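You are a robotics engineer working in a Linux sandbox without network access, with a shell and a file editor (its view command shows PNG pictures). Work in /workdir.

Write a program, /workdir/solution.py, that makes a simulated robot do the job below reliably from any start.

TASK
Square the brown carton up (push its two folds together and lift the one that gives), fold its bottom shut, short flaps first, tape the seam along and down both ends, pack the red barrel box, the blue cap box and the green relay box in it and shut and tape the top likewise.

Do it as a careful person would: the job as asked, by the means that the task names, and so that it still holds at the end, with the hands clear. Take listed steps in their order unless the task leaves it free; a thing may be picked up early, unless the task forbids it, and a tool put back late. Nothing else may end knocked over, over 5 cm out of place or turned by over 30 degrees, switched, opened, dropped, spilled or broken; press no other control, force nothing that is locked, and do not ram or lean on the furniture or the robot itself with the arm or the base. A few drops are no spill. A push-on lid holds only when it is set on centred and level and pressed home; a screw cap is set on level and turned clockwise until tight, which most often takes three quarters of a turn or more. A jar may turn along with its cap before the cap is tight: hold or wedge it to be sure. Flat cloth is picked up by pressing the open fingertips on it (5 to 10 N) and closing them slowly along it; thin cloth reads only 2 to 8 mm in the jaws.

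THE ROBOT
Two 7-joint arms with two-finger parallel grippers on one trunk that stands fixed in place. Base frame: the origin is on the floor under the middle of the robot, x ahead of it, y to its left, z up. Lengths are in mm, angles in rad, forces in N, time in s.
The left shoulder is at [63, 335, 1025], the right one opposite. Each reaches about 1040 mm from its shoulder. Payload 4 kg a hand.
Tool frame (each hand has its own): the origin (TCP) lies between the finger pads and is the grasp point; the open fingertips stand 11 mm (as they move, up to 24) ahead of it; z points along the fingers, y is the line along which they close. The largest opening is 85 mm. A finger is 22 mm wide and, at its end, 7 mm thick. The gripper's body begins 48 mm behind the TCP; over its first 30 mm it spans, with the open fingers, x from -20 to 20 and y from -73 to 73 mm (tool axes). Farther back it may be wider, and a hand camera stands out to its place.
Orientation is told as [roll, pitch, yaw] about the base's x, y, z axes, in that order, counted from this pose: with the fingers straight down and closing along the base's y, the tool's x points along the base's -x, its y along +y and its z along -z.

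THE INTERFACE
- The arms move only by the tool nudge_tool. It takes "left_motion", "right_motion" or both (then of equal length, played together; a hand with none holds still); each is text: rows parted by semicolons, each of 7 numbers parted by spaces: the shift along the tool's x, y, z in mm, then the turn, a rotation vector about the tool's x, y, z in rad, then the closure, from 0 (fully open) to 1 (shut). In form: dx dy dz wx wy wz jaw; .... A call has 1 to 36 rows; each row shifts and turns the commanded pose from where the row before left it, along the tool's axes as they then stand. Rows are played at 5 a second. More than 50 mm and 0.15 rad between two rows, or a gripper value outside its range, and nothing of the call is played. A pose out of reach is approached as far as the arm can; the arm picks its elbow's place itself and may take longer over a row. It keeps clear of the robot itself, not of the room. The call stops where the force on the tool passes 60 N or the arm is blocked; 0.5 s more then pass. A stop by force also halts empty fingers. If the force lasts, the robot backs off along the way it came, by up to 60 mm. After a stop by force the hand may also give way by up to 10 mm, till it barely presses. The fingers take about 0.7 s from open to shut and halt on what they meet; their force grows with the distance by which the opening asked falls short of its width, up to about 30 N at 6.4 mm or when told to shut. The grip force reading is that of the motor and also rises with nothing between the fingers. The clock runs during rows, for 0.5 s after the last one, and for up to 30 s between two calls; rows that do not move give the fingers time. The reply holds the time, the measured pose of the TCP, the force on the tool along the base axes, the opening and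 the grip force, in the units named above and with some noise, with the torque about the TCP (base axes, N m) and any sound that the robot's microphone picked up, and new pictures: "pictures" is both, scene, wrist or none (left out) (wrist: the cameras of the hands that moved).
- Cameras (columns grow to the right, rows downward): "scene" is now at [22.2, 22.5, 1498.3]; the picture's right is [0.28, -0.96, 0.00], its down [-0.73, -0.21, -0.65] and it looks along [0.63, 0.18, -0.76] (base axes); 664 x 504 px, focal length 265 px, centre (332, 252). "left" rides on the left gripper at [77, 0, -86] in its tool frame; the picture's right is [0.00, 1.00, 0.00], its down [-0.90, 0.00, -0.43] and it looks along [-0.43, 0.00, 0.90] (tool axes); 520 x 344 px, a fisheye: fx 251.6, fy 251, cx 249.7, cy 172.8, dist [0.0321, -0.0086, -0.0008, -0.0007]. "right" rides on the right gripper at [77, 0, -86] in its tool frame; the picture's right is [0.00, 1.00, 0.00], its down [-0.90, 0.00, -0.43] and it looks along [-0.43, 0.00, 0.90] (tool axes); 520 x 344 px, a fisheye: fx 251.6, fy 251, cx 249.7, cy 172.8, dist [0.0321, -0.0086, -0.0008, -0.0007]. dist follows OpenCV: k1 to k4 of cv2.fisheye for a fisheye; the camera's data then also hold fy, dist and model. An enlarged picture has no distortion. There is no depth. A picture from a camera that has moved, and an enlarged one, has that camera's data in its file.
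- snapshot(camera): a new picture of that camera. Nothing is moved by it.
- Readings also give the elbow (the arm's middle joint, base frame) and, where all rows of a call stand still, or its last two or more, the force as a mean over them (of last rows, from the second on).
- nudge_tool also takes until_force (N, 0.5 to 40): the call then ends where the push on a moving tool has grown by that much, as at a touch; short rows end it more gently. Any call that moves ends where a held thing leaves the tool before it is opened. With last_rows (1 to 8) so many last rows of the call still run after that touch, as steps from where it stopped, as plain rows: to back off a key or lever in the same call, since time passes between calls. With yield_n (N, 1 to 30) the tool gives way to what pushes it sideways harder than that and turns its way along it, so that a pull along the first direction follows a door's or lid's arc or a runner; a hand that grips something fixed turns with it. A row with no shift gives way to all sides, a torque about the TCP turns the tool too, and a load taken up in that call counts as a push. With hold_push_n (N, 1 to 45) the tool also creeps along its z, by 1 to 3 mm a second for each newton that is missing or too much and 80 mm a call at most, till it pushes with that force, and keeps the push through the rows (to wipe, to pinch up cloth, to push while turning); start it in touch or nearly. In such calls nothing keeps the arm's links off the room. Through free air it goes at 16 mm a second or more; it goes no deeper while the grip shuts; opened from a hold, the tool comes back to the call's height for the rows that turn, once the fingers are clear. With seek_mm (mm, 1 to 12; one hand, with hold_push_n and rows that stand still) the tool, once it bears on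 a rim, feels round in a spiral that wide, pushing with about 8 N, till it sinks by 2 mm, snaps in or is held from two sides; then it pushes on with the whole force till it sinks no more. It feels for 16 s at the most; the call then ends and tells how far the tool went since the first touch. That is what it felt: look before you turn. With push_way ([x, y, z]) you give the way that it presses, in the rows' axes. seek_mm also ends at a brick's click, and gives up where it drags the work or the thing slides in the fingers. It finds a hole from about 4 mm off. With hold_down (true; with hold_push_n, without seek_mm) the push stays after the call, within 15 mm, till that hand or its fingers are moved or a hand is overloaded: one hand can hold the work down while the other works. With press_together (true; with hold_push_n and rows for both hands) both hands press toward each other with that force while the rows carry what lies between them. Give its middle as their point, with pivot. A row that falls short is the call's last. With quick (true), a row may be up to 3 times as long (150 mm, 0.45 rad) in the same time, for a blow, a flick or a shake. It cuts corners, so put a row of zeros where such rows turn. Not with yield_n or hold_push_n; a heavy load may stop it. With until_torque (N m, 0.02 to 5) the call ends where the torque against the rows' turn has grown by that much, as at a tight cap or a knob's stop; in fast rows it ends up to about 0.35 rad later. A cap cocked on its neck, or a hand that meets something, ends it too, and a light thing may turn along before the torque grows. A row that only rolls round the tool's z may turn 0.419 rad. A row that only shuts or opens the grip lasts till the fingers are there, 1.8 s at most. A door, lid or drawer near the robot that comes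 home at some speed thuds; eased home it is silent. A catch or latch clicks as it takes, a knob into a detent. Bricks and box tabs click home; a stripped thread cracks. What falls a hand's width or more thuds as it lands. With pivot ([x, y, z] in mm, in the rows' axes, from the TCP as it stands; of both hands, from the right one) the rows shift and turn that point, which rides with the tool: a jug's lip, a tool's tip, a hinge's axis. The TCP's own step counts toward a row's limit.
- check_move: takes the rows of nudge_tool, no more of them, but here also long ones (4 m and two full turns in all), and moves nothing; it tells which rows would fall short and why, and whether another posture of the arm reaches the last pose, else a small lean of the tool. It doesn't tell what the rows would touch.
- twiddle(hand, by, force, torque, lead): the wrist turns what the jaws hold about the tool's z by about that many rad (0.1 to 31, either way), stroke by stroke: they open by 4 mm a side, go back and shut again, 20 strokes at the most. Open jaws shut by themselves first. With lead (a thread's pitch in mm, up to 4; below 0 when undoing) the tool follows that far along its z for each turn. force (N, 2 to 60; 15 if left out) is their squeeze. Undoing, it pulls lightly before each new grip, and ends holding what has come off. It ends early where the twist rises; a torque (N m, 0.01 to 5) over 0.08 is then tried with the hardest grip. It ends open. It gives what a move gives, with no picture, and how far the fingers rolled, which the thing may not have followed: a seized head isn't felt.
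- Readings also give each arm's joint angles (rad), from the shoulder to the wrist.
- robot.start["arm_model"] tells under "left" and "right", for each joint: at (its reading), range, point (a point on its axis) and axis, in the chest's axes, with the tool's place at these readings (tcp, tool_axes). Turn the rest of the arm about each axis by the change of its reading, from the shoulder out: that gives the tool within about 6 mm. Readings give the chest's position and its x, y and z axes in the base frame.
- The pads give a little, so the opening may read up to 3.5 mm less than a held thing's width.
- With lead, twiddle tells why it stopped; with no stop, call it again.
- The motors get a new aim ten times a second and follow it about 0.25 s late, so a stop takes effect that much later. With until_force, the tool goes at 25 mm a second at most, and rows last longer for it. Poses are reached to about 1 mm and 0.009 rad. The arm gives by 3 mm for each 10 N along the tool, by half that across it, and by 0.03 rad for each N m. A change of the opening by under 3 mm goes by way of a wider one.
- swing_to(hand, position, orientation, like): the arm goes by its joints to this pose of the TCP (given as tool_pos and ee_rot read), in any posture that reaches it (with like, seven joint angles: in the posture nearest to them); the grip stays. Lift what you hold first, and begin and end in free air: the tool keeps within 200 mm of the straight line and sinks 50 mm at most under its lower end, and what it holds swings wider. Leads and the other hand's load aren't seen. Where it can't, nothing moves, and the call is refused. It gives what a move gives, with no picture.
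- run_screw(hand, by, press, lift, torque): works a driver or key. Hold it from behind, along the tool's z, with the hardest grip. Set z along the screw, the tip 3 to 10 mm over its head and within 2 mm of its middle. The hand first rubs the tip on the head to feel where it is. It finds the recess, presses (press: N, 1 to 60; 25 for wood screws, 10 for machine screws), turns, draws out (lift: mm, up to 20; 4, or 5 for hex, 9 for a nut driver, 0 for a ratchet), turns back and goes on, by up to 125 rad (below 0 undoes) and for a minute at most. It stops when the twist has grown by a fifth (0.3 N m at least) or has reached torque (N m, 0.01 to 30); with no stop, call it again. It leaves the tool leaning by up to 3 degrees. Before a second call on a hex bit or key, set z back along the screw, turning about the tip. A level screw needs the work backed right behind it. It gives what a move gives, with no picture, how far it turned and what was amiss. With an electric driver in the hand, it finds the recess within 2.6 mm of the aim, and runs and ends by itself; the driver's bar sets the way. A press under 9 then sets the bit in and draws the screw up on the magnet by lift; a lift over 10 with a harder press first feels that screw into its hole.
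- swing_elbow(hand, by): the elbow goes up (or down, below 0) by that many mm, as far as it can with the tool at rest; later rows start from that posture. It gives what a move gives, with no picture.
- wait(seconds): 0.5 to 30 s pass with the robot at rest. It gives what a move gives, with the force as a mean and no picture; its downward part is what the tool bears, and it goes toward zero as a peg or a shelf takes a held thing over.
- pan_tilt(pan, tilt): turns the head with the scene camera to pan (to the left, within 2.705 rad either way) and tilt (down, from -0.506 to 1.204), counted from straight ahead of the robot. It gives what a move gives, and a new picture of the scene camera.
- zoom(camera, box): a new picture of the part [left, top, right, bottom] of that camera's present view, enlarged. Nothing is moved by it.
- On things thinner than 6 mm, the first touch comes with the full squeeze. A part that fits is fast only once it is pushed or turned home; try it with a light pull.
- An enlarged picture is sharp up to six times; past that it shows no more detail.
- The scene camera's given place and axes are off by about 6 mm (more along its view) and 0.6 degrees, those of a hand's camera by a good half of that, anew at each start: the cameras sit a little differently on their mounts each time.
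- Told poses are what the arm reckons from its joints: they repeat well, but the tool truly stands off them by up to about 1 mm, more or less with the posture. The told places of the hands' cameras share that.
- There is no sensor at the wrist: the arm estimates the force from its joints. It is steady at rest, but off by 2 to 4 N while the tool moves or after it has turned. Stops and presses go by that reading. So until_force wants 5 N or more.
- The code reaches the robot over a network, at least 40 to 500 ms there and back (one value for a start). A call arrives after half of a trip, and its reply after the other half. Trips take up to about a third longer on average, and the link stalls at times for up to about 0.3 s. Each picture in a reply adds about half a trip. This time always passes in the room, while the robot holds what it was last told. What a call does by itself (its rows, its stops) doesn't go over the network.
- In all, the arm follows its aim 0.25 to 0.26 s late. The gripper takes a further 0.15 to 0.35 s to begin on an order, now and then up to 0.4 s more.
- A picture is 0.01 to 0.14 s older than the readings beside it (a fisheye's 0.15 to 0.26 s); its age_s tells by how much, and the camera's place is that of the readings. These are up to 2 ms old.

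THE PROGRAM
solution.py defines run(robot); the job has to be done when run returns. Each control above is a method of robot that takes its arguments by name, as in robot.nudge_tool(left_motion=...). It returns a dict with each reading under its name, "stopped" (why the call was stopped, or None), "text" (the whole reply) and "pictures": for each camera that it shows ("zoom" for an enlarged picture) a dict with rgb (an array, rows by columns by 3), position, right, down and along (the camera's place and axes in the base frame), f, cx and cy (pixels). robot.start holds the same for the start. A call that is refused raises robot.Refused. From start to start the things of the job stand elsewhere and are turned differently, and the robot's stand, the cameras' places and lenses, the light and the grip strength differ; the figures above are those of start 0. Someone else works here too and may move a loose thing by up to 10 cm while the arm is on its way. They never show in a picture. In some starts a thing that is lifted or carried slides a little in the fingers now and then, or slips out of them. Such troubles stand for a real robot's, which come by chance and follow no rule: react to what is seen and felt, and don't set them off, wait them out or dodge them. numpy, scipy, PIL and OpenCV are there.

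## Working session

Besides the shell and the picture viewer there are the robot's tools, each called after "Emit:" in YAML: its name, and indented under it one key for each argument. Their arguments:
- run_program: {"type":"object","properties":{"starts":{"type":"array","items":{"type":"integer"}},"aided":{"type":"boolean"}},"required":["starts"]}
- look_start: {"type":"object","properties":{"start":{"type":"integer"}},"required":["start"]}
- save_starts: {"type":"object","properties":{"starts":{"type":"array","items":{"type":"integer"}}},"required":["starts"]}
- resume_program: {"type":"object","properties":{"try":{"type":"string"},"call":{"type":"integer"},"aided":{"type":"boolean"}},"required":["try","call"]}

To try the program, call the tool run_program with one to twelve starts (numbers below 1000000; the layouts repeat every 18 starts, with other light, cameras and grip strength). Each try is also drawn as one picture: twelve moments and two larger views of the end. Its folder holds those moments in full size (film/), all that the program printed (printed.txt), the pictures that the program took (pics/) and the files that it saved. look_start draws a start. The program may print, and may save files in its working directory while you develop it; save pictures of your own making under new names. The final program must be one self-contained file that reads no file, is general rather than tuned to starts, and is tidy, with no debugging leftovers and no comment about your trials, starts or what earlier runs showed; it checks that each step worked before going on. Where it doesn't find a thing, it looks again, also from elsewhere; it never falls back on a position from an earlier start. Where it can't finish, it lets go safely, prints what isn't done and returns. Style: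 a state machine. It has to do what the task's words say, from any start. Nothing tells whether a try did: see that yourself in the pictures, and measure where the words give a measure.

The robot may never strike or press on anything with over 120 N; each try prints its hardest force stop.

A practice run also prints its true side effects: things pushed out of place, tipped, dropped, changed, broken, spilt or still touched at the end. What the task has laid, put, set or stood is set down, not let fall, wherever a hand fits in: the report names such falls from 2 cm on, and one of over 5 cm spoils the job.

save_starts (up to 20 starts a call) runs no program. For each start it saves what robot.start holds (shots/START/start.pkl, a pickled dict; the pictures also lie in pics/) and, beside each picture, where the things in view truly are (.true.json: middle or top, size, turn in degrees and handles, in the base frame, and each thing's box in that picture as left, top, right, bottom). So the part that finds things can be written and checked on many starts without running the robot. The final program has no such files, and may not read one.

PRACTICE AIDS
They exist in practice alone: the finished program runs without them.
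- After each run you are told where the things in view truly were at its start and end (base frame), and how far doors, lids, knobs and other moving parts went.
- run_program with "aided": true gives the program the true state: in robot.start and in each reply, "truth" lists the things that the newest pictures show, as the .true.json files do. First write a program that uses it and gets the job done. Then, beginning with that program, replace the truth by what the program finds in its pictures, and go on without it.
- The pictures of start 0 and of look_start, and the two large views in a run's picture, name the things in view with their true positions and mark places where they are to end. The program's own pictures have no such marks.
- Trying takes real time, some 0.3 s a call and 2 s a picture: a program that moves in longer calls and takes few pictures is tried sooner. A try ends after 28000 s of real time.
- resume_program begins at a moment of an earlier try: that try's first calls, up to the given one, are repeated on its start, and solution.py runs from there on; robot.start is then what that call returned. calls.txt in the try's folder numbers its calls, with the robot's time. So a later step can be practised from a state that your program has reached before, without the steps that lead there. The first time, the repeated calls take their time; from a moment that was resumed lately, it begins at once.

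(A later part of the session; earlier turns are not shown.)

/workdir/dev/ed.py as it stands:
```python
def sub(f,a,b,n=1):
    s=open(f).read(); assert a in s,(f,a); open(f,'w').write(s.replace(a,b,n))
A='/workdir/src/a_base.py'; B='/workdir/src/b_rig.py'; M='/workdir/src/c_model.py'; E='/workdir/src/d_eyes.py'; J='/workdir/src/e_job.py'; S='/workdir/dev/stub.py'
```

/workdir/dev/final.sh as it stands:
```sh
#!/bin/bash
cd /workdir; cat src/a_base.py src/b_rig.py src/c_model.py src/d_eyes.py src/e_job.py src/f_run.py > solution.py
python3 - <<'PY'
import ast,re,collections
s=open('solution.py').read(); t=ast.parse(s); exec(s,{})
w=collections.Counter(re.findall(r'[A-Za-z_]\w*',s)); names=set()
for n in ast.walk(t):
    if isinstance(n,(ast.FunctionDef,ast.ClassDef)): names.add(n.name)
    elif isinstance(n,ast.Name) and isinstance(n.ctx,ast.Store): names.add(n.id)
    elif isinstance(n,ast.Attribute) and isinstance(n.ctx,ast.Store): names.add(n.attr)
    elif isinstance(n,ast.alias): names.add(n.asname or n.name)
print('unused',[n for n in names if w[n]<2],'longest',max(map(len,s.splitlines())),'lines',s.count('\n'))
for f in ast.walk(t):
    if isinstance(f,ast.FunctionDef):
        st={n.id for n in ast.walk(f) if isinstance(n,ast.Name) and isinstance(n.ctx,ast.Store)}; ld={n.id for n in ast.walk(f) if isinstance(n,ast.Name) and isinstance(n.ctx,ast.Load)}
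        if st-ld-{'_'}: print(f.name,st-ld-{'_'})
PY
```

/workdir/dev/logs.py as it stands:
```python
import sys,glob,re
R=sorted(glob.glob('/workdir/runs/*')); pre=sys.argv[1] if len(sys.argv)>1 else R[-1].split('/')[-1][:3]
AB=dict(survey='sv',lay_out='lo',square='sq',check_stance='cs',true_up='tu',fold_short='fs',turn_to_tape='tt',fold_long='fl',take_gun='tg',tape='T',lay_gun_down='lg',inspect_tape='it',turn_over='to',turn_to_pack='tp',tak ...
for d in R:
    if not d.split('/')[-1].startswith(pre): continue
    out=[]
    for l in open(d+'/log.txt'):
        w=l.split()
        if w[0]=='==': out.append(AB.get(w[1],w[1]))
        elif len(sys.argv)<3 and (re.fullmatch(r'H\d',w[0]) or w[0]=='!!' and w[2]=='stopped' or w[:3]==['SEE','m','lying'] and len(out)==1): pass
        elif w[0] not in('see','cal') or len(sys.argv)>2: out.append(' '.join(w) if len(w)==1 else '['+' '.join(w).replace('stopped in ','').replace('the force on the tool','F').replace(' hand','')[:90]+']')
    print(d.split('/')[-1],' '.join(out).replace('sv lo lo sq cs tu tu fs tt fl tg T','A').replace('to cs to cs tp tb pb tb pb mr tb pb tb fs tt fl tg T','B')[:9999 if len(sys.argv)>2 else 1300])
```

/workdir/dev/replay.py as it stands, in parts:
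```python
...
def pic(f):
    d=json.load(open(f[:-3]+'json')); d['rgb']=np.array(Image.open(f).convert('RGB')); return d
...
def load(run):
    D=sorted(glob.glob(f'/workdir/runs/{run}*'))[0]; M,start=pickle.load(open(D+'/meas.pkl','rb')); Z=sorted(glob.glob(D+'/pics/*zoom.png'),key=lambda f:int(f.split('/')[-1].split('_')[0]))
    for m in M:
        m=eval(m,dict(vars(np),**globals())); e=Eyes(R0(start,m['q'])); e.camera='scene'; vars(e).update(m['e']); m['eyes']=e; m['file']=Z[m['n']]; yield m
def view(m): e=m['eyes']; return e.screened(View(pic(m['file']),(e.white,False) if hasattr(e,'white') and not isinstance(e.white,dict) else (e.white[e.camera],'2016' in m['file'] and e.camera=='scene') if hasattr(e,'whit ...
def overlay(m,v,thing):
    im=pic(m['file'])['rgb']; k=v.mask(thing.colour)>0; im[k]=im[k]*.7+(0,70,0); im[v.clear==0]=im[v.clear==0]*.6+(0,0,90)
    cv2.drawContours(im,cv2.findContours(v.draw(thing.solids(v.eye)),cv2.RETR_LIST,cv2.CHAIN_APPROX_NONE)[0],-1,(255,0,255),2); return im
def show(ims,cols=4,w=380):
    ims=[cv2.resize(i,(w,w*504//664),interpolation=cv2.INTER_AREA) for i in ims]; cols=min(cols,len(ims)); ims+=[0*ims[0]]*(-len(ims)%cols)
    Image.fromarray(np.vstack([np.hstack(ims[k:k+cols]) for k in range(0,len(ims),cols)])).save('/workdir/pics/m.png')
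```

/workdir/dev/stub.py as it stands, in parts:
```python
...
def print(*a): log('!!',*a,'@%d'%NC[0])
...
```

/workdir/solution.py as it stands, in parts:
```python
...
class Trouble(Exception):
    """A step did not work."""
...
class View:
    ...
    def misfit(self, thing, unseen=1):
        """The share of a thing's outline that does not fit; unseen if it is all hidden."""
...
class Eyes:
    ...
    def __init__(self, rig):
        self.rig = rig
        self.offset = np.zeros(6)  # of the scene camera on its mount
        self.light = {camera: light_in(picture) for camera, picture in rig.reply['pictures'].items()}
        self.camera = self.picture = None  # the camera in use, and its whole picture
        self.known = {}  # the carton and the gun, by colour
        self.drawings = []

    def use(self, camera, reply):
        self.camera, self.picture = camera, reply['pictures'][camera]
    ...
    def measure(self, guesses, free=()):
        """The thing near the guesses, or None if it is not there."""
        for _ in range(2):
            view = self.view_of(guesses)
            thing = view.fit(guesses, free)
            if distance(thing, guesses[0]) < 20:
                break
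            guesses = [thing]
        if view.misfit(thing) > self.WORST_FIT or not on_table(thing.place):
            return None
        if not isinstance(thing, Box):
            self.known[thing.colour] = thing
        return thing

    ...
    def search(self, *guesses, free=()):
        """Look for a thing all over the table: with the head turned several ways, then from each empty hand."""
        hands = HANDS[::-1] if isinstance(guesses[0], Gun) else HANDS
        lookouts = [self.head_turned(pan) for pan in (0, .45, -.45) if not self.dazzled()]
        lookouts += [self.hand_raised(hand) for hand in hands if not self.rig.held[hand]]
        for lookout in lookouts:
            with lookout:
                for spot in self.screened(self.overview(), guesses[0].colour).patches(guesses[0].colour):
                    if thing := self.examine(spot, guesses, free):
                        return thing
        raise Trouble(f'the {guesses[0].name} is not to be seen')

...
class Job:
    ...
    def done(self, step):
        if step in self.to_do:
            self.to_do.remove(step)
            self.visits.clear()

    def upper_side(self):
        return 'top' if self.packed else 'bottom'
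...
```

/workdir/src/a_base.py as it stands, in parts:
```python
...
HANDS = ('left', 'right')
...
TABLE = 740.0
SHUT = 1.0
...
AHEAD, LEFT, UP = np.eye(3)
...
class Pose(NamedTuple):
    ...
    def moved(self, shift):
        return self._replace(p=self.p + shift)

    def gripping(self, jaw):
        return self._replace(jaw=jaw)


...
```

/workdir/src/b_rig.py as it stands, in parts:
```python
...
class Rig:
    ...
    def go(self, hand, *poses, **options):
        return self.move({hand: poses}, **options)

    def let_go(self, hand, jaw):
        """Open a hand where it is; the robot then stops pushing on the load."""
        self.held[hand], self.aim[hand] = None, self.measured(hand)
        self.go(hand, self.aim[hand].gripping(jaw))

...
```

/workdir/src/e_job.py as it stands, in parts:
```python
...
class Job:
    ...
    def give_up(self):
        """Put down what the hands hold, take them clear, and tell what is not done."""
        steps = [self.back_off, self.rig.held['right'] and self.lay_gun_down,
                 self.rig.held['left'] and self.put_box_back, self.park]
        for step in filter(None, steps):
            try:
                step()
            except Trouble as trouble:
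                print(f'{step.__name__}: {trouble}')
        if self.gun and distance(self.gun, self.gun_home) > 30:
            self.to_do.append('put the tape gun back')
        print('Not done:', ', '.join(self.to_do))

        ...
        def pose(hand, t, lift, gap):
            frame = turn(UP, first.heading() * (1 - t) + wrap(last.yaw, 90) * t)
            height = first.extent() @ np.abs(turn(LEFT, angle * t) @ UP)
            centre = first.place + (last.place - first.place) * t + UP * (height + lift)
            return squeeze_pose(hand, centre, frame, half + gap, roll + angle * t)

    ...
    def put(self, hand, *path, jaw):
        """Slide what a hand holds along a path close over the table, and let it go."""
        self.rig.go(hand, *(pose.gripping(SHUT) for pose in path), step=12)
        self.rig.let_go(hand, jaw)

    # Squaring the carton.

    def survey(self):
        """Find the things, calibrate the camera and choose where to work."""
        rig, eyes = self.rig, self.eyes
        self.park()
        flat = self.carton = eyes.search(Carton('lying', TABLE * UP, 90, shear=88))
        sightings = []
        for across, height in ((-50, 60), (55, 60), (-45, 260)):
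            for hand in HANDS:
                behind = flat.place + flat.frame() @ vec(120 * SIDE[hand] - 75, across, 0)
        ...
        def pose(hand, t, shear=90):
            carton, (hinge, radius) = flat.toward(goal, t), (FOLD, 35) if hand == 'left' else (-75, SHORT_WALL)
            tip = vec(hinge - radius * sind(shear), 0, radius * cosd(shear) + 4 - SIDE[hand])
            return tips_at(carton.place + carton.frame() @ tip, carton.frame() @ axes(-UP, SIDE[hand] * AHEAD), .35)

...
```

Emit:
resume_program:
  try: "086_start2030"
  call: 166
  aided: true

```text
start 2030: the program ran to its end; ended at 1034 s after 282 calls; force stops 0; side effects: w gun is still touched; picture: runs/092_start2030/film.png
truly, at the start (base frame, mm): brown carton middle [458.0, -50.0, 742.0], turned -99.0 degrees; red barrel box middle [501.0, 179.0, 755.0], turned 8.0 degrees; brown carton inside top [417.0, -44.0, 818.0], turned -99.0 degrees; blue cap box middle [470.0, 330.0, 758.0], turned 57.0 degrees; green relay box middle [652.0, 196.0, 756.0], turned 164.0 degrees; brown carton back top flap middle [520.0, -212.0, 751.0], turned to 0.0 degrees (shut 90.0, open 0.0); brown carton back wall middle [435.0, -198.0, 751.0], turned to 178.0 degrees (shut 90.0, open 0.0); brown carton front top flap middle [544.0, -64.0, 742.0], turned to 0.0 degrees (shut 90.0, open 0.0); brown carton back bottom flap middle [350.0, -185.0, 751.0], turned to 0.0 degrees (shut 90.0, open 0.0); brown carton left top flap middle [545.0, -29.0, 748.0], turned to 0.0 degrees (shut 90.0, open 0.0); brown carton left wall middle [464.0, -16.0, 748.0], turned to 2.0 degrees (shut 90.0, open 0.0); leaflet middle [772.0, -105.0, 873.0], turned -86.0 degrees; brown carton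 front bottom flap middle [373.0, -37.0, 742.0], turned to 0.0 degrees (shut 90.0, open 0.0); red tape gun middle [459.0, -431.0, 769.0], turned 10.0 degrees; brown carton left bottom flap middle [383.0, -3.0, 748.0], turned to 0.0 degrees (shut 90.0, open 0.0)
truly, at the end (base frame, mm): brown carton middle [344.0, 46.0, 864.0], turned -165.0 degrees; red barrel box middle [501.0, 179.0, 755.0], turned 8.0 degrees; brown carton inside top [364.0, -28.0, 906.0], turned -165.0 degrees; blue cap box middle [470.0, 330.0, 758.0], turned 57.0 degrees; green relay box middle [652.0, 196.0, 756.0], turned 164.0 degrees; red tape gun middle [491.0, -333.0, 1085.0], turned 0.0 degrees; brown carton back bottom flap middle [375.0, -74.0, 935.0], turned to 53.2 degrees (shut 90.0, open 0.0); brown carton back wall middle [383.0, -103.0, 864.0], turned to 90.8 degrees (shut 90.0, open 0.0); brown carton front bottom flap middle [352.0, 17.0, 936.0], turned to 51.6 degrees (shut 90.0, open 0.0); brown carton right bottom flap middle [292.0, -49.0, 909.0], turned to 88.9 degrees (shut 90.0, open 0.0); brown carton left bottom flap middle [434.0, -9.0, 908.0], turned to 90.1 degrees (shut 90.0, open 0.0); brown carton back top flap middle [383.0, -103.0, 778.0], turned to 0.7 degrees (shut 90.0, open 0.0); brown carton right wall middle [255.0, -59.0, 864.0], turned to 89.2 degrees (shut 90.0, open 0.0); brown carton left wall middle [471.0, 1.0, 864.0], turned to 89.2 degrees (shut 90.0, open 0.0); brown carton front top flap middle [344.0, 45.0, 778.0], turned to 0.8 degrees (shut 90.0, open 0.0)
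truly, parts that move: brown carton back top flap turns from 90 (shut) to 0 (open) degrees: 0 at the start, 0 to 1.2 on the way, 0.7 at the end; brown carton back wall turns from 90 (shut) to 0 (open) degrees: 178 at the start, 45 to 178 on the way, 90.8 at the end; brown carton front top flap turns from 90 (shut) to 0 (open) degrees: 0 at the start, 0 to 1.1 on the way, 0.8 at the end; brown carton back bottom flap turns from 90 (shut) to 0 (open) degrees: 0 at the start, 0 to 90.3 on the way, 53.2 at the end; brown carton left top flap turns from 90 (shut) to 0 (open) degrees: 0 at the start, 0 to 0 on the way, 0 at the end; brown carton left wall turns from 90 (shut) to 0 (open) degrees: 2 at the start, 2 to 135 on the way, 89.2 at the end; brown carton front bottom flap turns from 90 (shut) to 0 (open) degrees: 0 at the start, -0.1 to 88.4 on the way, 51.6 at the end; brown carton left bottom flap turns from 90 (shut) to 0 (open) degrees: 0 at the start, -0.2 to 149.5 on the way, 90.1 at the end
```

```bash
cd /workdir && python3 dev/logs.py 092 v | sed 's/\[see m orange [^]]*\] \[see m orange/[see m orange/g' | cut -c1-4000
```

```text
092_start2030 [CASE -20 45] [see m invert 373,-88,25,-4,92,57 m0.06 e-1,1,-1] [see m orange 458,-429,10,0,0 m0.12 e-1,2,0] [see c orange 456,-430,10,0,0 m0.11 e-3,1,0] [INHAND red tape 10,-1,-21 tilt 1 @177 put:2 w22] PLACED fg [see m invert 368,-70,21,-4,92,59 m0.08 e0,1,-1] [SEE m orange 505,-206,-23,4,4 m0.13 e-8,4,1] [SEE m orange 505,-206,-23,4,4 m0.12 e-8,4,1] [see m orange 512,-209,-24,0,0 m0.13 e-1,1,0] free_gun fg [see m invert 367,-69,21,-4,92,57 m0.07 e-1,0,-1] [see m orange 504,-231,-7,-1,2 m0.12 e-3,2,0] [see m orange 507,-232,-7,0,0 m0.11 e0,1,0] [see c orange 508,-235,-7,0,0 m0.11 e1,-2,0] [INHAND red tape 8,-1,-19 tilt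 0 @210 fetch_gun:17/put:2 w22] fg [see m invert 366,-68,21,-4,92,57 m0.07 e-1,0,-1] [see m orange 456,-427,10,0,0 m0.12 e-1,2,0] [CASE 10 30] [see m invert 366,-68,21,-4,92,57 m0.07 e-1,0,-1] [see m orange 456,-427,10,0,0 m0.12 e-1,2,0] [see c orange 455,-428,10,0,0 m0.11 e-2,1,0] [INHAND red tape 9,-1,-20 tilt 1 @227 put:2 w22] PLACED fg [see m invert 368,-46,13,-3,92,57 m0.10 e0,0,-1] [see m invert 368,-46,13,-4,92,58 m0.11 e0,0,-1] [SEE m orange 457,-149,-7,6,6 m0.15 e-9,5,1] [SEE m orange 465,-152,-8,0,0 m0.19 e-1,2,0] free_gun fg [see m invert 366,-38,13,-3,92,57 m0.08 e0,0,-1] [see m orange 471,-196,20,0,0 m0.11 e0,2,0] [see c orange 471,-198,19,0,0 m0.08 e0,0,-1] [INHAND red tape 8,0,-19 tilt 1 @279 fetch_gun:17/put:2 w22] fg [see m invert 365,-38,13,-3,92,57 m0.07 e0,0,-1] [see m orange 456,-428,10,0,0 m0.12 e-1,2,0] [CASE 175 40] [see m invert 366,-37,13,-3,92,57 m0.07 e0,1,-1] [see m orange 455,-429,10,0,0 m0.12 e-2,1,0] [see c orange 455,-430,9,0,0 m0.11 e-2,0,-1] [INHAND red tape 9,1,-21 tilt 0 @296 put:2 w22] PLACED fg [see m invert 365,-36,14,-1,92,57 m0.08 e0,0,-1] [SEE m orange 376,-199,214,19,-1 m0.26 e-9,2,-4] [SEE m orange 377,-199,214,19,-2 m0.27 e-8,2,-4] [SEE m orange 371,-195,214,23,0 m0.27 e-14,6,-4] [SEE m orange 380,-201,215,15,-2 m0.25 e-5,0,-3] [SEE m orange 380,-201,215,15,-2 m0.25 e-5,0,-3] [SEE mR orange 381,-199,219,1,-1 m0.21 e-4,2,1] [SEE m orange 385,-202,219,0,0 m0.33 e0,-1,1] [SEE m orange 384,-202,219,0,0 m0.33 e-1,-1,1] [SEE m orange 385,-202,219,0,0 m0.33 e0,-1,1] [SEE m orange 384,-202,218,0,0 m0.32 e-1,-1,0] [SEE m orange 384,-202,217,0,0 m0.32 e-1,-1,-1] [SEE m orange 384,-202,218,0,0 m0.33 e-1,-1,0] [SEE m orange 386,-203,219,0,0 m0.31 e1,-2,1] [SEE m orange 386,-202,219,0,0 m0.31 e1,-1,1] [SEE mR orange 381,-199,219,0,0 m0.21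 e-4,2,1] free_gun fg [see m invert 363,-30,15,-1,92,57 m0.08 e0,1,0] [SEE m orange 397,-242,190,4,-1 m0.22 e-4,1,0] [SEE m orange 399,-243,190,0,0 m0.23 e-2,0,0] [SEE c orange 399,-243,190,0,0 m0.26 e-2,0,0] [INHAND red tape -106,-34,17 tilt 1 @396 fetch_gun:17/put:2 w22] fg [see m invert 363,-30,14,-1,92,58 m0.07 e0,1,-1] [see m orange 455,-427,290,0,0 m0.11 e-2,1,0] [see c orange 454,-426,290,0,0 m0.10 e-3,2,0] [INHAND red tape 9,-1,-20 tilt 0 @412 fetch_gun:17/put:2 w22] fg [see m invert 363,-30,15,-1,92,57 m0.07 e0,1,0] [see m orange 458,-428,370,0,0 m0.12 e-1,2,0] [CASE -50 55] [see m invert 363,-30,14,-1,92,57 m0.07 e0,1,-1] [see m orange 458,-428,370,0,0 m0.12 e-1,2,0] [see c orange 457,-429,369,0,0 m0.11 e-2,1,-1] [INHAND red tape 9,1,-19 tilt 1 @429 put:2 w22] [!! take_gun: the right fell short of its pose @435] rec lg [AT lay_gun_down:10/go:1] [!! lay_gun_down: the right fell short of its pose @437] rec lg [AT lay_gun_down:10/go:1] [!! lay_gun_down: the right fell short of its pose @439] rec lg [AT lay_gun_down:10/go:1] [!! lay_gun_down: the right fell short of its pose @441] rec lg [AT lay_gun_down:10/go:1] [!! lay_gun_down: the right fell short of its pose @443] lg [AT lay_gun_down:10/go:1] [!! lay_gun_down: the right fell short of its pose @445] [!! Not done: tape the bottom, pack the red box, pack the blue box, pack the green box, fol]
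```

```bash
cd /workdir && grep -E "^(42[5-9]|43[0-9]) " runs/092_start2030/trace.txt | sed -E 's/ l p[^|]*\|//' | cut -c1-130; python3 - <<'EOF'
import pickle
M,s=pickle.load(open('/workdir/runs/092_start2030/meas.pkl','rb')); print(s['arm_model']['right']['range'])
EOF
```

```text
425 nudge_t pick:4 t988 r p401,-454,829 q-97,66,-89,207,75,78,-22 F-1,-1,0 w52| C344,43,864 y-165 t90 Bb=53 Fb=52  
427 nudge_t pick:6 t991 r p402,-455,774 q-87,76,-75,211,91,64,-35 F0,0,0 w52| C344,43,864 y-165 t90 Bb=53 Fb=52  
428 nudge_t pick:7 t993 r p402,-455,774 q-87,76,-75,211,91,64,-35 F2,-2,0 w22| C344,43,864 y-165 t90 Bb=53 Fb=52  
429 nudge_t put:2 t1001 r p530,-286,775 q24,74,22,177,-25,65,-286 F-2,-2,2 w22| C344,43,864 y-165 t90 Bb=53  
430 nudge_t put:2 t1004 r p526,-343,775 q64,104,115,181,-109,109,-305 F-1,-2,4 w22| C344,43,864 y-165 t90 Bb=53 Fb=52  
431 nudge_t put:2 t1005 r p519,-346,775 q71,122,142,184,-127,132,-306 F-1,-2,5 w22| C344,43,864 y-165 t90 Bb=53 Fb=52  
432 nudge_t put:2 t1006 r p515,-350,775 q70,161,186,186,-153,185,-306 F-3,-2,4 w22| C344,43,864 y-165 t90 Bb=69 Fb=52  
433 nudge_t put:2 t1007 r p514,-350,775 q70,161,186,186,-153,185,-306 F-3,-3,3 w22| C344,44,864 y-165 t90 Bb=68 Fb=52  
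434 nudge_t put:2 t1008 r p514,-350,775 q70,161,186,186,-153,185,-306 F-3,-3,4 w22| C344,44,864 y-165 t90 Bb=68 Fb=52  
435 nudge_t put:2 t1009 r p514,-350,775 q70,161,186,186,-153,185,-306 F-3,-3,4 w22| C344,44,864 y-165 t90 Bb=68 Fb=52  
436 nudge_t lay_gun_down:10 t1010 r p514,-350,775 q70,161,186,186,-153,185,-306 F-2,-3,4 w22| C344,44,864 y-165 t90 Bb=68 Fb=52  
437 nudge_t lay_gun_down:10 t1011 r p514,-350,775 q70,161,186,186,-153,185,-306 F-2,-3,4 w22| C344,44,864 y-165 t90 Bb=68 Fb=52  
438 nudge_t lay_gun_down:10 t1012 r p514,-350,775 q70,161,185,186,-153,185,-306 F-2,-3,4 w22| C344,44,864 y-165 t90 Bb=68 Fb=52  
439 nudge_t lay_gun_down:10 t1013 r p514,-350,775 q70,161,185,186,-153,185,-306 F-2,-3,4 w22| C344,44,864 y-165 t90 Bb=68 Fb=52  
[[-3.05433, 3.05433], [-2.19911, 2.19911], [-3.05433, 3.05433], [0.03491, 2.53073], [-3.05433, 3.05433], [-2.04204, 2.04204], [-3.05433, 3.05433]]
```

```bash
cd /workdir && cat > /tmp/e.py <<'EOF'
exec(open('/workdir/dev/ed.py').read())
sub(J,'''        self.rig.go(hand, *(pose.gripping(SHUT) for pose in path), step=12)
        self.rig.let_go(hand, jaw)
''','''        try:
            self.rig.go(hand, *(pose.gripping(SHUT) for pose in path), step=12)
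        finally:
            self.rig.let_go(hand, jaw)

    def set_down(self):
        """Lower what the hands hold until it touches, and let it go."""
        for hand in filter(self.rig.held.get, HANDS):
            aim = self.rig.aim[hand]
            with contextlib.suppress(OutOfReach):
                self.rig.go(hand, aim.moved(UP * (TABLE + 25 - aim.p[2])), touch=8)
            self.rig.let_go(hand, .2)
''')
sub(J,"self.put_box_back, self.park]","self.put_box_back, self.set_down, self.park]")
EOF
python3 /tmp/e.py; cat > /tmp/t4.py <<'EOF'
exec(open('/workdir/dev/replay.py').read())
ims=[]
for r in ('080_start2011','080_start1034','092'):
    n=0
    for m in load(r):
        if m['r'].colour[0]=='o' and m['m']>.2 and not m['free'] and (r!='092' or n==0 or m['eyes'].camera=='right' and n<2):
            n+=1; v=view(m); ims+=[pic(m['file'])['rgb'],overlay(m,v,m['r'])]
show(ims,4,340)
EOF
python3 /tmp/t4.py
```

```text
(no output)
```

View /workdir/pics/m.png

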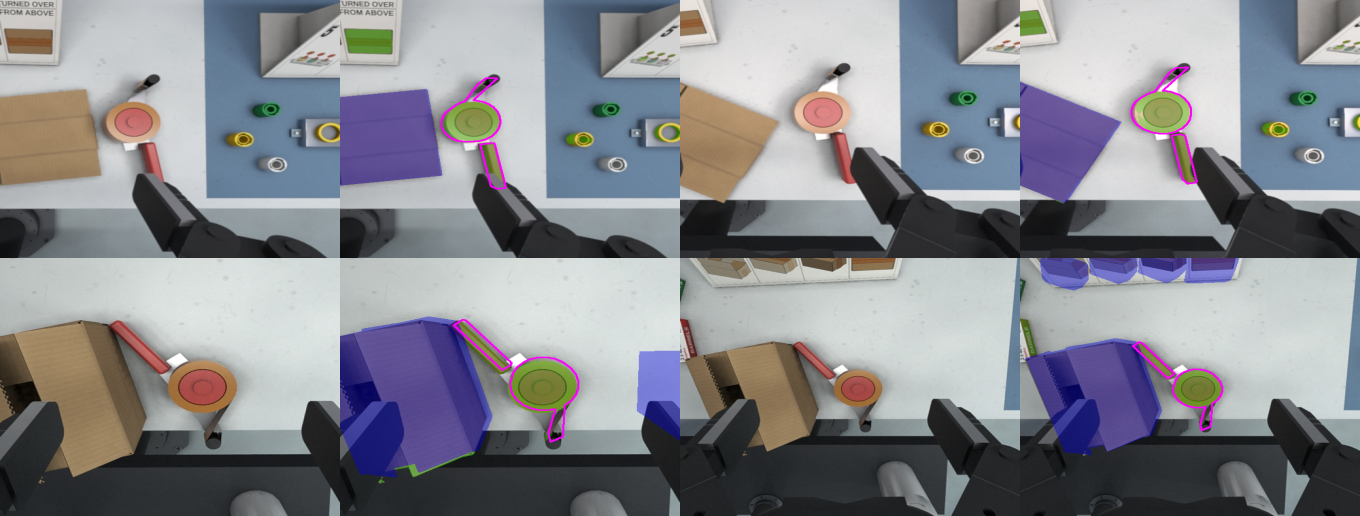

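```bash
cd /workdir && cat > /tmp/e.py <<'EOF'
exec(open('/workdir/dev/ed.py').read())
sub(E,'''        self.drawings = []
''','''        self.drawings = []
        self.lenience = 0  # grows with each search in vain
''')
sub(E,"view.misfit(thing) > self.WORST_FIT or","view.misfit(thing) > self.WORST_FIT + self.lenience or")
sub(E,'''        raise Trouble(f'the {guesses[0].name} is not''','''        self.lenience = min(self.lenience + .04, self.WORST_FIT / 2)
        raise Trouble(f'the {guesses[0].name} is not''')
sub(J,'''            self.visits.clear()
''','''            self.visits.clear()
            self.eyes.lenience = 0
''')
EOF
python3 /tmp/e.py; dev/final.sh; rm -rf bak/src093; cp -r src bak/src093; cp solution.py bak/solution093.py
```

```text
unused [] longest 120 lines 1577
```

Emit:
run_program:
  starts: [4000,4001,4002,4003,4004,4005,4006,4007,4008,4009,4010,4011]

```text
start 4000: the program ran to its end; ended at 1178 s after 500 calls; force stops 0; side effects: none; picture: runs/093_start4000/film.png
truly, at the start (base frame, mm): brown carton middle [535.0, 33.0, 742.0], turned -113.0 degrees; red barrel box middle [441.0, 229.0, 755.0], turned 166.0 degrees; brown carton inside top [496.0, 50.0, 818.0], turned -113.0 degrees; blue cap box middle [605.0, 215.0, 758.0], turned 99.0 degrees; green relay box middle [744.0, 297.0, 756.0], turned -71.0 degrees; brown carton back wall middle [477.0, -104.0, 751.0], turned to 178.0 degrees (shut 90.0, open 0.0); brown carton back bottom flap middle [397.0, -71.0, 751.0], turned to 0.0 degrees (shut 90.0, open 0.0); brown carton back top flap middle [556.0, -138.0, 751.0], turned to 0.0 degrees (shut 90.0, open 0.0); brown carton front bottom flap middle [456.0, 67.0, 742.0], turned to 0.0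 degrees (shut 90.0, open 0.0); brown carton left wall middle [549.0, 66.0, 748.0], turned to 2.0 degrees (shut 90.0, open 0.0); brown carton left bottom flap middle [473.0, 98.0, 748.0], turned to 0.0 degrees (shut 90.0, open 0.0); brown carton front top flap middle [615.0, 0.0, 742.0], turned to 0.0 degrees (shut 90.0, open 0.0); brown carton left top flap middle [625.0, 34.0, 748.0], turned to 0.0 degrees (shut 90.0, open 0.0); leaflet middle [840.0, -31.0, 873.0], turned -83.0 degrees
truly, at the end (base frame, mm): brown carton middle [465.0, -9.0, 790.0], turned 6.0 degrees; red barrel box middle [397.0, -93.0, 762.0], turned 98.0 degrees; brown carton inside top [474.0, -85.0, 748.0], turned 6.0 degrees; blue cap box middle [554.0, -74.0, 765.0], turned -84.0 degrees; green relay box middle [474.0, -85.0, 760.0], turned 97.0 degrees; brown carton back top flap middle [480.0, -123.0, 838.0], turned to 90.2 degrees (shut 90.0, open 0.0); brown carton back wall middle [484.0, -161.0, 790.0], turned to 90.9 degrees (shut 90.0, open 0.0); brown carton left top flap middle [401.0, -93.0, 834.0], turned to 90.0 degrees (shut 90.0, open 0.0); red tape gun middle [563.0, -429.0, 769.0], turned 10.0 degrees; brown carton right top flap middle [548.0, -77.0, 834.0], turned to 90.0 degrees (shut 90.0, open 0.0); brown carton front top flap middle [469.0, -47.0, 838.0], turned to 90.3 degrees (shut 90.0, open 0.0); brown carton left wall middle [364.0, -97.0, 790.0], turned to 89.1 degrees (shut 90.0, open 0.0); brown carton back bottom flap middle [480.0, -123.0, 742.0], turned to 90.0 degrees (shut 90.0, open 0.0); brown carton left bottom flap middle [401.0, -93.0, 745.0], turned to 89.7 degrees (shut 90.0, open 0.0); brown carton right wall middle [586.0, -73.0, 790.0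], turned to 89.1 degrees (shut 90.0, open 0.0)
truly, parts that move: brown carton back wall turns from 90 (shut) to 0 (open) degrees: 178 at the start, 45 to 178 on the way, 90.9 at the end; brown carton back bottom flap turns from 90 (shut) to 0 (open) degrees: 0 at the start, -0.3 to 90.7 on the way, 90 at the end; brown carton back top flap turns from 90 (shut) to 0 (open) degrees: 0 at the start, -1.5 to 90.3 on the way, 90.2 at the end; brown carton front bottom flap turns from 90 (shut) to 0 (open) degrees: 0 at the start, 0 to 90.7 on the way, 90 at the end; brown carton left wall turns from 90 (shut) to 0 (open) degrees: 2 at the start, 2 to 135 on the way, 89.1 at the end; brown carton left bottom flap turns from 90 (shut) to 0 (open) degrees: 0 at the start, -0.1 to 146.7 on the way, 89.7 at the end; brown carton front top flap turns from 90 (shut) to 0 (open) degrees: 0 at the start, -2.6 to 90.3 on the way, 90.3 at the end; brown carton left top flap turns from 90 (shut) to 0 (open) degrees: 0 at the start, 0 to 127.1 on the way, 90 at the end
pack_box: the load slipped out of the left hand

start 4001: the program ran to its end; ended at 1228 s after 505 calls; force stops 0; side effects: none; picture: runs/093_start4001/film.png
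truly, at the start (base frame, mm): brown carton middle [495.0, -15.0, 742.0], turned -90.0 degrees; red barrel box middle [408.0, 259.0, 755.0], turned 60.0 degrees; brown carton inside top [453.0, -15.0, 818.0], turned -90.0 degrees; blue cap box middle [473.0, 152.0, 758.0], turned 174.0 degrees; green relay box middle [650.0, 190.0, 756.0], turned -86.0 degrees; brown carton back wall middle [495.0, -165.0, 751.0], turned to 178.0 degrees (shut 90.0, open 0.0); brown carton back top flap middle [581.0, -165.0, 751.0], turned to 0.0 degrees (shut 90.0, open 0.0); brown carton back bottom flap middle [409.0, -165.0, 751.0], turned to 0.0 degrees (shut 90.0, open 0.0); brown carton front top flap middle [581.0, -15.0, 742.0], turned to 0.0 degrees (shut 90.0, open 0.0); brown carton left wall middle [495.0, 20.0, 748.0], turned to 2.0 degrees (shut 90.0, open 0.0); brown carton front bottom flap middle [409.0, -15.0, 742.0], turned to 0.0 degrees (shut 90.0, open 0.0); red tape gun middle [509.0, -431.0, 769.0], turned 10.0 degrees; brown carton left top flap middle [577.0, 20.0, 748.0], turned to 0.0 degrees (shut 90.0, open 0.0); brown carton left bottom flap middle [413.0, 20.0, 748.0], turned to 0.0 degrees (shut 90.0, open 0.0); leaflet middle [819.0, -90.0, 873.0], turned -90.0 degrees
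truly, at the end (base frame, mm): brown carton middle [404.0, -11.0, 790.0], turned 14.0 degrees; red barrel box middle [347.0, -103.0, 762.0], turned -74.0 degrees; brown carton inside top [423.0, -86.0, 748.0], turned 14.0 degrees; blue cap box middle [500.0, -64.0, 765.0], turned 103.0 degrees; green relay box middle [423.0, -83.0, 760.0], turned 105.0 degrees; brown carton back top flap middle [434.0, -123.0, 838.0], turned to 90.2 degrees (shut 90.0, open 0.0); red tape gun middle [511.0, -430.0, 769.0], turned 11.0 degrees; brown carton back wall middle [444.0, -160.0, 790.0], turned to 90.8 degrees (shut 90.0, open 0.0); brown carton left top flap middle [352.0, -103.0, 834.0], turned to 90.0 degrees (shut 90.0, open 0.0); brown carton right top flap middle [495.0, -68.0, 834.0], turned to 90.0 degrees (shut 90.0, open 0.0); brown carton front top flap middle [413.0, -48.0, 838.0], turned to 90.3 degrees (shut 90.0, open 0.0); brown carton left wall middle [315.0, -113.0, 790.0], turned to 89.2 degrees (shut 90.0, open 0.0); brown carton back bottom flap middle [434.0, -123.0, 742.0], turned to 90.0 degrees (shut 90.0, open 0.0); brown carton right wall middle [532.0, -58.0, 790.0], turned to 89.2 degrees (shut 90.0, open 0.0); brown carton left bottom flap middle [352.0, -103.0, 745.0], turned to 89.7 degrees (shut 90.0, open 0.0)
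truly, parts that move: brown carton back wall turns from 90 (shut) to 0 (open) degrees: 178 at the start, 45 to 178 on the way, 90.8 at the end; brown carton back top flap turns from 90 (shut) to 0 (open) degrees: 0 at the start, -1 to 90.3 on the way, 90.2 at the end; brown carton back bottom flap turns from 90 (shut) to 0 (open) degrees: 0 at the start, -0.2 to 90.4 on the way, 90 at the end; brown carton front top flap turns from 90 (shut) to 0 (open) degrees: 0 at the start, -2.8 to 90.3 on the way, 90.3 at the end; brown carton left wall turns from 90 (shut) to 0 (open) degrees: 2 at the start, 2 to 135 on the way, 89.2 at the end; brown carton front bottom flap turns from 90 (shut) to 0 (open) degrees: 0 at the start, 0 to 90.4 on the way, 90 at the end; brown carton left top flap turns from 90 (shut) to 0 (open) degrees: 0 at the start, 0 to 126.8 on the way, 90 at the end; brown carton left bottom flap turns from 90 (shut) to 0 (open) degrees: 0 at the start, 0 to 146.4 on the way, 89.7 at the end

start 4002: the program ran to its end; ended at 1250 s after 494 calls; force stops 0; side effects: none; picture: runs/093_start4002/film.png
truly, at the start (base frame, mm): brown carton middle [587.0, 12.0, 742.0], turned -73.0 degrees; red barrel box middle [417.0, 188.0, 755.0], turned -97.0 degrees; brown carton inside top [547.0, -1.0, 818.0], turned -73.0 degrees; blue cap box middle [542.0, 264.0, 758.0], turned 111.0 degrees; green relay box middle [701.0, 217.0, 756.0], turned 92.0 degrees; brown carton back bottom flap middle [549.0, -157.0, 751.0], turned to 0.0 degrees (shut 90.0, open 0.0); brown carton back wall middle [632.0, -131.0, 751.0], turned to 178.0 degrees (shut 90.0, open 0.0); brown carton front bottom flap middle [504.0, -14.0, 742.0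], turned to 0.0 degrees (shut 90.0, open 0.0); red tape gun middle [559.0, -381.0, 769.0], turned 10.0 degrees; brown carton left bottom flap middle [498.0, 21.0, 748.0], turned to 0.0 degrees (shut 90.0, open 0.0); brown carton back top flap middle [714.0, -106.0, 751.0], turned to 0.0 degrees (shut 90.0, open 0.0); brown carton left wall middle [576.0, 45.0, 748.0], turned to 2.0 degrees (shut 90.0, open 0.0); brown carton front top flap middle [669.0, 38.0, 742.0], turned to 0.0 degrees (shut 90.0, open 0.0); brown carton left top flap middle [655.0, 70.0, 748.0], turned to 0.0 degrees (shut 90.0, open 0.0); leaflet middle [880.0, -8.0, 873.0], turned -82.0 degrees
truly, at the end (base frame, mm): brown carton middle [462.0, -7.0, 790.0], turned 6.0 degrees; red barrel box middle [394.0, -92.0, 762.0], turned 99.0 degrees; brown carton inside top [471.0, -84.0, 748.0], turned 6.0 degrees; blue cap box middle [551.0, -70.0, 765.0], turned -83.0 degrees; green relay box middle [472.0, -83.0, 760.0], turned -83.0 degrees; brown carton back top flap middle [477.0, -122.0, 838.0], turned to 90.2 degrees (shut 90.0, open 0.0); red tape gun middle [562.0, -381.0, 769.0], turned 10.0 degrees; brown carton back wall middle [482.0, -160.0, 790.0], turned to 91.0 degrees (shut 90.0, open 0.0); brown carton left top flap middle [399.0, -92.0, 834.0], turned to 90.0 degrees (shut 90.0, open 0.0); brown carton right top flap middle [545.0, -76.0, 834.0], turned to 90.0 degrees (shut 90.0, open 0.0); brown carton front top flap middle [466.0, -45.0, 838.0], turned to 90.3 degrees (shut 90.0, open 0.0); brown carton left wall middle [361.0, -96.0, 790.0], turned to 89.0 degrees (shut 90.0, open 0.0); brown carton back bottom flap middle [477.0, -122.0, 742.0], turned to 90.0 degrees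 (shut 90.0, open 0.0); brown carton left bottom flap middle [399.0, -92.0, 745.0], turned to 89.7 degrees (shut 90.0, open 0.0); brown carton right wall middle [583.0, -71.0, 790.0], turned to 89.0 degrees (shut 90.0, open 0.0); wide-bore barrel middle [550.0, -610.0, 752.0], turned -90.0 degrees
truly, parts that move: brown carton back bottom flap turns from 90 (shut) to 0 (open) degrees: 0 at the start, -0.5 to 90.4 on the way, 90 at the end; brown carton back wall turns from 90 (shut) to 0 (open) degrees: 178 at the start, 45 to 178 on the way, 91 at the end; brown carton front bottom flap turns from 90 (shut) to 0 (open) degrees: 0 at the start, -0.2 to 90.4 on the way, 90 at the end; brown carton left bottom flap turns from 90 (shut) to 0 (open) degrees: 0 at the start, -0.1 to 150 on the way, 89.7 at the end; brown carton back top flap turns from 90 (shut) to 0 (open) degrees: 0 at the start, -0.9 to 90.3 on the way, 90.2 at the end; brown carton left wall turns from 90 (shut) to 0 (open) degrees: 2 at the start, 2 to 135 on the way, 89 at the end; brown carton front top flap turns from 90 (shut) to 0 (open) degrees: 0 at the start, -2 to 90.3 on the way, 90.3 at the end; brown carton left top flap turns from 90 (shut) to 0 (open) degrees: 0 at the start, 0 to 126.9 on the way, 90 at the end

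start 4003: the program ran to its end; ended at 1455 s after 530 calls; force stops 0; side effects: none; picture: runs/093_start4003/film.png
truly, at the start (base frame, mm): brown carton middle [490.0, -68.0, 742.0], turned -98.0 degrees; red barrel box middle [333.0, 208.0, 755.0], turned 59.0 degrees; brown carton inside top [448.0, -62.0, 818.0], turned -98.0 degrees; blue cap box middle [597.0, 111.0, 758.0], turned -18.0 degrees; green relay box middle [452.0, 251.0, 756.0], turned -124.0 degrees; brown carton back wall middle [469.0, -216.0, 751.0], turned to 178.0 degrees (shut 90.0, open 0.0); brown carton back top flap middle [555.0, -228.0, 751.0], turned to 0.0 degrees (shut 90.0, open 0.0); brown carton back bottom flap middle [384.0, -204.0, 751.0], turned to 0.0 degrees (shut 90.0, open 0.0); red tape gun middle [459.0, -431.0, 769.0], turned 10.0 degrees; brown carton front top flap middle [575.0, -79.0, 742.0], turned to 0.0 degrees (shut 90.0, open 0.0); brown carton left wall middle [494.0, -33.0, 748.0], turned to 2.0 degrees (shut 90.0, open 0.0); brown carton left top flap middle [576.0, -44.0, 748.0], turned to 0.0 degrees (shut 90.0, open 0.0); brown carton front bottom flap middle [404.0, -56.0, 742.0], turned to 0.0 degrees (shut 90.0, open 0.0); brown carton left bottom flap middle [413.0, -22.0, 748.0], turned to 0.0 degrees (shut 90.0, open 0.0); leaflet middle [791.0, -39.0, 873.0], turned -85.0 degrees
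truly, at the end (base frame, mm): brown carton middle [344.0, -12.0, 790.0], turned 22.0 degrees; red barrel box middle [301.0, -111.0, 762.0], turned -66.0 degrees; brown carton inside top [373.0, -83.0, 748.0], turned 22.0 degrees; blue cap box middle [447.0, -53.0, 765.0], turned -69.0 degrees; green relay box middle [374.0, -82.0, 760.0], turned 113.0 degrees; red tape gun middle [463.0, -429.0, 769.0], turned 11.0 degrees; brown carton back top flap middle [388.0, -119.0, 838.0], turned to 90.2 degrees (shut 90.0, open 0.0); brown carton back wall middle [403.0, -154.0, 790.0], turned to 90.1 degrees (shut 90.0, open 0.0); brown carton left top flap middle [305.0, -112.0, 834.0], turned to 90.0 degrees (shut 90.0, open 0.0); brown carton right top flap middle [442.0, -55.0, 834.0], turned to 90.0 degrees (shut 90.0, open 0.0); brown carton front top flap middle [359.0, -48.0, 838.0], turned to 90.3 degrees (shut 90.0, open 0.0); brown carton left wall middle [270.0, -126.0, 790.0], turned to 89.9 degrees (shut 90.0, open 0.0); brown carton back bottom flap middle [388.0, -119.0, 742.0], turned to 90.1 degrees (shut 90.0, open 0.0); brown carton right wall middle [477.0, -41.0, 790.0], turned to 89.9 degrees (shut 90.0, open 0.0); brown carton left bottom flap middle [305.0, -112.0, 745.0], turned to 89.8 degrees (shut 90.0, open 0.0)
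truly, parts that move: brown carton back wall turns from 90 (shut) to 0 (open) degrees: 178 at the start, 45 to 178 on the way, 90.1 at the end; brown carton back top flap turns from 90 (shut) to 0 (open) degrees: 0 at the start, -1.1 to 90.3 on the way, 90.2 at the end; brown carton back bottom flap turns from 90 (shut) to 0 (open) degrees: 0 at the start, -0.1 to 90.4 on the way, 90.1 at the end; brown carton front top flap turns from 90 (shut) to 0 (open) degrees: 0 at the start, -2.5 to 90.4 on the way, 90.3 at the end; brown carton left wall turns from 90 (shut) to 0 (open) degrees: 2 at the start, 2 to 135 on the way, 89.9 at the end; brown carton left top flap turns from 90 (shut) to 0 (open) degrees: 0 at the start, 0 to 126.8 on the way, 90 at the end; brown carton front bottom flap turns from 90 (shut) to 0 (open) degrees: 0 at the start, 0 to 90.5 on the way, 90.1 at the end; brown carton left bottom flap turns from 90 (shut) to 0 (open) degrees: 0 at the start, 0 to 148.4 on the way, 89.8 at the end

start 4004: the program ran to its end; ended at 1193 s after 504 calls; force stops 0; side effects: none; picture: runs/093_start4004/film.png
truly, at the start (base frame, mm): brown carton middle [525.0, 50.0, 742.0], turned -117.0 degrees; red barrel box middle [365.0, 296.0, 755.0], turned 135.0 degrees; brown carton inside top [488.0, 69.0, 818.0], turned -117.0 degrees; blue cap box middle [455.0, 422.0, 758.0], turned -97.0 degrees; green relay box middle [561.0, 238.0, 756.0], turned 43.0 degrees; brown carton back bottom flap middle [380.0, -44.0, 751.0], turned to 0.0 degrees (shut 90.0, open 0.0); brown carton back wall middle [457.0, -84.0, 751.0], turned to 178.0 degrees (shut 90.0, open 0.0); brown carton front bottom flap middle [449.0, 89.0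, 742.0], turned to 0.0 degrees (shut 90.0, open 0.0); brown carton left bottom flap middle [468.0, 118.0, 748.0], turned to 0.0 degrees (shut 90.0, open 0.0); brown carton back top flap middle [534.0, -123.0, 751.0], turned to 0.0 degrees (shut 90.0, open 0.0); brown carton left wall middle [542.0, 81.0, 748.0], turned to 2.0 degrees (shut 90.0, open 0.0); brown carton front top flap middle [602.0, 10.0, 742.0], turned to 0.0 degrees (shut 90.0, open 0.0); brown carton left top flap middle [615.0, 43.0, 748.0], turned to 0.0 degrees (shut 90.0, open 0.0)
truly, at the end (base frame, mm): brown carton middle [407.0, 29.0, 790.0], turned 14.0 degrees; red barrel box middle [350.0, -63.0, 762.0], turned 106.0 degrees; brown carton inside top [426.0, -45.0, 748.0], turned 14.0 degrees; blue cap box middle [503.0, -23.0, 765.0], turned 103.0 degrees; green relay box middle [427.0, -44.0, 760.0], turned -76.0 degrees; red tape gun middle [510.0, -329.0, 769.0], turned 10.0 degrees; brown carton back top flap middle [437.0, -83.0, 838.0], turned to 90.2 degrees (shut 90.0, open 0.0); brown carton back wall middle [446.0, -120.0, 790.0], turned to 90.6 degrees (shut 90.0, open 0.0); brown carton left top flap middle [355.0, -63.0, 834.0], turned to 90.0 degrees (shut 90.0, open 0.0); wide-bore barrel middle [500.0, -560.0, 752.0], turned -90.0 degrees; brown carton right top flap middle [498.0, -28.0, 834.0], turned to 90.0 degrees (shut 90.0, open 0.0); brown carton left wall middle [319.0, -73.0, 790.0], turned to 89.4 degrees (shut 90.0, open 0.0); brown carton front top flap middle [417.0, -8.0, 838.0], turned to 90.3 degrees (shut 90.0, open 0.0); brown carton back bottom flap middle [437.0, -83.0, 742.0], turned to 90.1 degrees (shut 90.0, open 0.0); wide-bore barrel middle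 [430.0, -630.0, 752.0], turned -10.0 degrees
truly, parts that move: brown carton back bottom flap turns from 90 (shut) to 0 (open) degrees: 0 at the start, -0.1 to 90.6 on the way, 90.1 at the end; brown carton back wall turns from 90 (shut) to 0 (open) degrees: 178 at the start, 45 to 178 on the way, 90.6 at the end; brown carton front bottom flap turns from 90 (shut) to 0 (open) degrees: 0 at the start, 0 to 90.6 on the way, 90.1 at the end; brown carton left bottom flap turns from 90 (shut) to 0 (open) degrees: 0 at the start, -0.2 to 140.6 on the way, 89.8 at the end; brown carton back top flap turns from 90 (shut) to 0 (open) degrees: 0 at the start, -1.2 to 90.3 on the way, 90.2 at the end; brown carton left wall turns from 90 (shut) to 0 (open) degrees: 2 at the start, 2 to 135 on the way, 89.4 at the end; brown carton front top flap turns from 90 (shut) to 0 (open) degrees: 0 at the start, -2.7 to 90.3 on the way, 90.3 at the end; brown carton left top flap turns from 90 (shut) to 0 (open) degrees: 0 at the start, 0 to 126.8 on the way, 90 at the end

start 4005: the program ran to its end; ended at 1154 s after 496 calls; force stops 0; side effects: none; picture: runs/093_start4005/film.png
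truly, at the start (base frame, mm): brown carton middle [551.0, 53.0, 742.0], turned -79.0 degrees; red barrel box middle [478.0, 290.0, 755.0], turned 69.0 degrees; brown carton inside top [510.0, 45.0, 818.0], turned -79.0 degrees; blue cap box middle [631.0, 294.0, 758.0], turned 142.0 degrees; green relay box middle [708.0, 152.0, 756.0], turned 85.0 degrees; brown carton back bottom flap middle [495.0, -110.0, 751.0], turned to 0.0 degrees (shut 90.0, open 0.0); brown carton back wall middle [579.0, -94.0, 751.0], turned to 178.0 degrees (shut 90.0, open 0.0); brown carton back top flap middle [664.0, -78.0, 751.0], turned to 0.0 degrees (shut 90.0, open 0.0); brown carton front bottom flap middle [466.0, 37.0, 742.0], turned to 0.0 degrees (shut 90.0, open 0.0); brown carton left bottom flap middle [464.0, 72.0, 748.0], turned to 0.0 degrees (shut 90.0, open 0.0); brown carton left wall middle [545.0, 88.0, 748.0], turned to 2.0 degrees (shut 90.0, open 0.0); brown carton front top flap middle [636.0, 70.0, 742.0], turned to 0.0 degrees (shut 90.0, open 0.0); brown carton left top flap middle [626.0, 103.0, 748.0], turned to 0.0 degrees (shut 90.0, open 0.0); red tape gun middle [559.0, -431.0, 769.0], turned 10.0 degrees; leaflet middle [905.0, 26.0, 873.0], turned -82.0 degrees
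truly, at the end (base frame, mm): brown carton middle [461.0, -7.0, 790.0], turned 7.0 degrees; red barrel box middle [393.0, -91.0, 762.0], turned -82.0 degrees; brown carton inside top [470.0, -84.0, 748.0], turned 7.0 degrees; blue cap box middle [551.0, -74.0, 765.0], turned 95.0 degrees; green relay box middle [471.0, -83.0, 760.0], turned -83.0 degrees; brown carton back top flap middle [476.0, -122.0, 838.0], turned to 90.2 degrees (shut 90.0, open 0.0); brown carton back wall middle [480.0, -160.0, 790.0], turned to 90.6 degrees (shut 90.0, open 0.0); red tape gun middle [562.0, -429.0, 769.0], turned 10.0 degrees; brown carton left top flap middle [398.0, -92.0, 834.0], turned to 90.0 degrees (shut 90.0, open 0.0); brown carton right top flap middle [544.0, -75.0, 834.0], turned to 90.0 degrees (shut 90.0, open 0.0); brown carton front top flap middle [466.0, -45.0, 838.0], turned to 90.3 degrees (shut 90.0, open 0.0); brown carton left wall middle [360.0, -97.0, 790.0], turned to 89.4 degrees (shut 90.0, open 0.0); brown carton back bottom flap middle [476.0, -122.0, 742.0], turned to 90.0 degrees (shut 90.0, open 0.0); brown carton left bottom flap middle [398.0, -92.0, 745.0], turned to 89.7 degrees (shut 90.0, open 0.0); brown carton right wall middle [582.0, -71.0, 790.0], turned to 89.4 degrees (shut 90.0, open 0.0)
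truly, parts that move: brown carton back bottom flap turns from 90 (shut) to 0 (open) degrees: 0 at the start, -0.1 to 90.6 on the way, 90 at the end; brown carton back wall turns from 90 (shut) to 0 (open) degrees: 178 at the start, 45 to 178 on the way, 90.6 at the end; brown carton back top flap turns from 90 (shut) to 0 (open) degrees: 0 at the start, -1.4 to 90.3 on the way, 90.2 at the end; brown carton front bottom flap turns from 90 (shut) to 0 (open) degrees: 0 at the start, -0.1 to 90.6 on the way, 90 at the end; brown carton left bottom flap turns from 90 (shut) to 0 (open) degrees: 0 at the start, 0 to 142.4 on the way, 89.7 at the end; brown carton left wall turns from 90 (shut) to 0 (open) degrees: 2 at the start, 2 to 135 on the way, 89.4 at the end; brown carton front top flap turns from 90 (shut) to 0 (open) degrees: 0 at the start, -2.8 to 90.3 on the way, 90.3 at the end; brown carton left top flap turns from 90 (shut) to 0 (open) degrees: 0 at the start, 0 to 127.3 on the way, 90 at the end
pack_box: the load slipped out of the left hand

start 4006: the program ran to its end; ended at 1503 s after 671 calls; force stops 0; side effects: none; picture: runs/093_start4006/film.png
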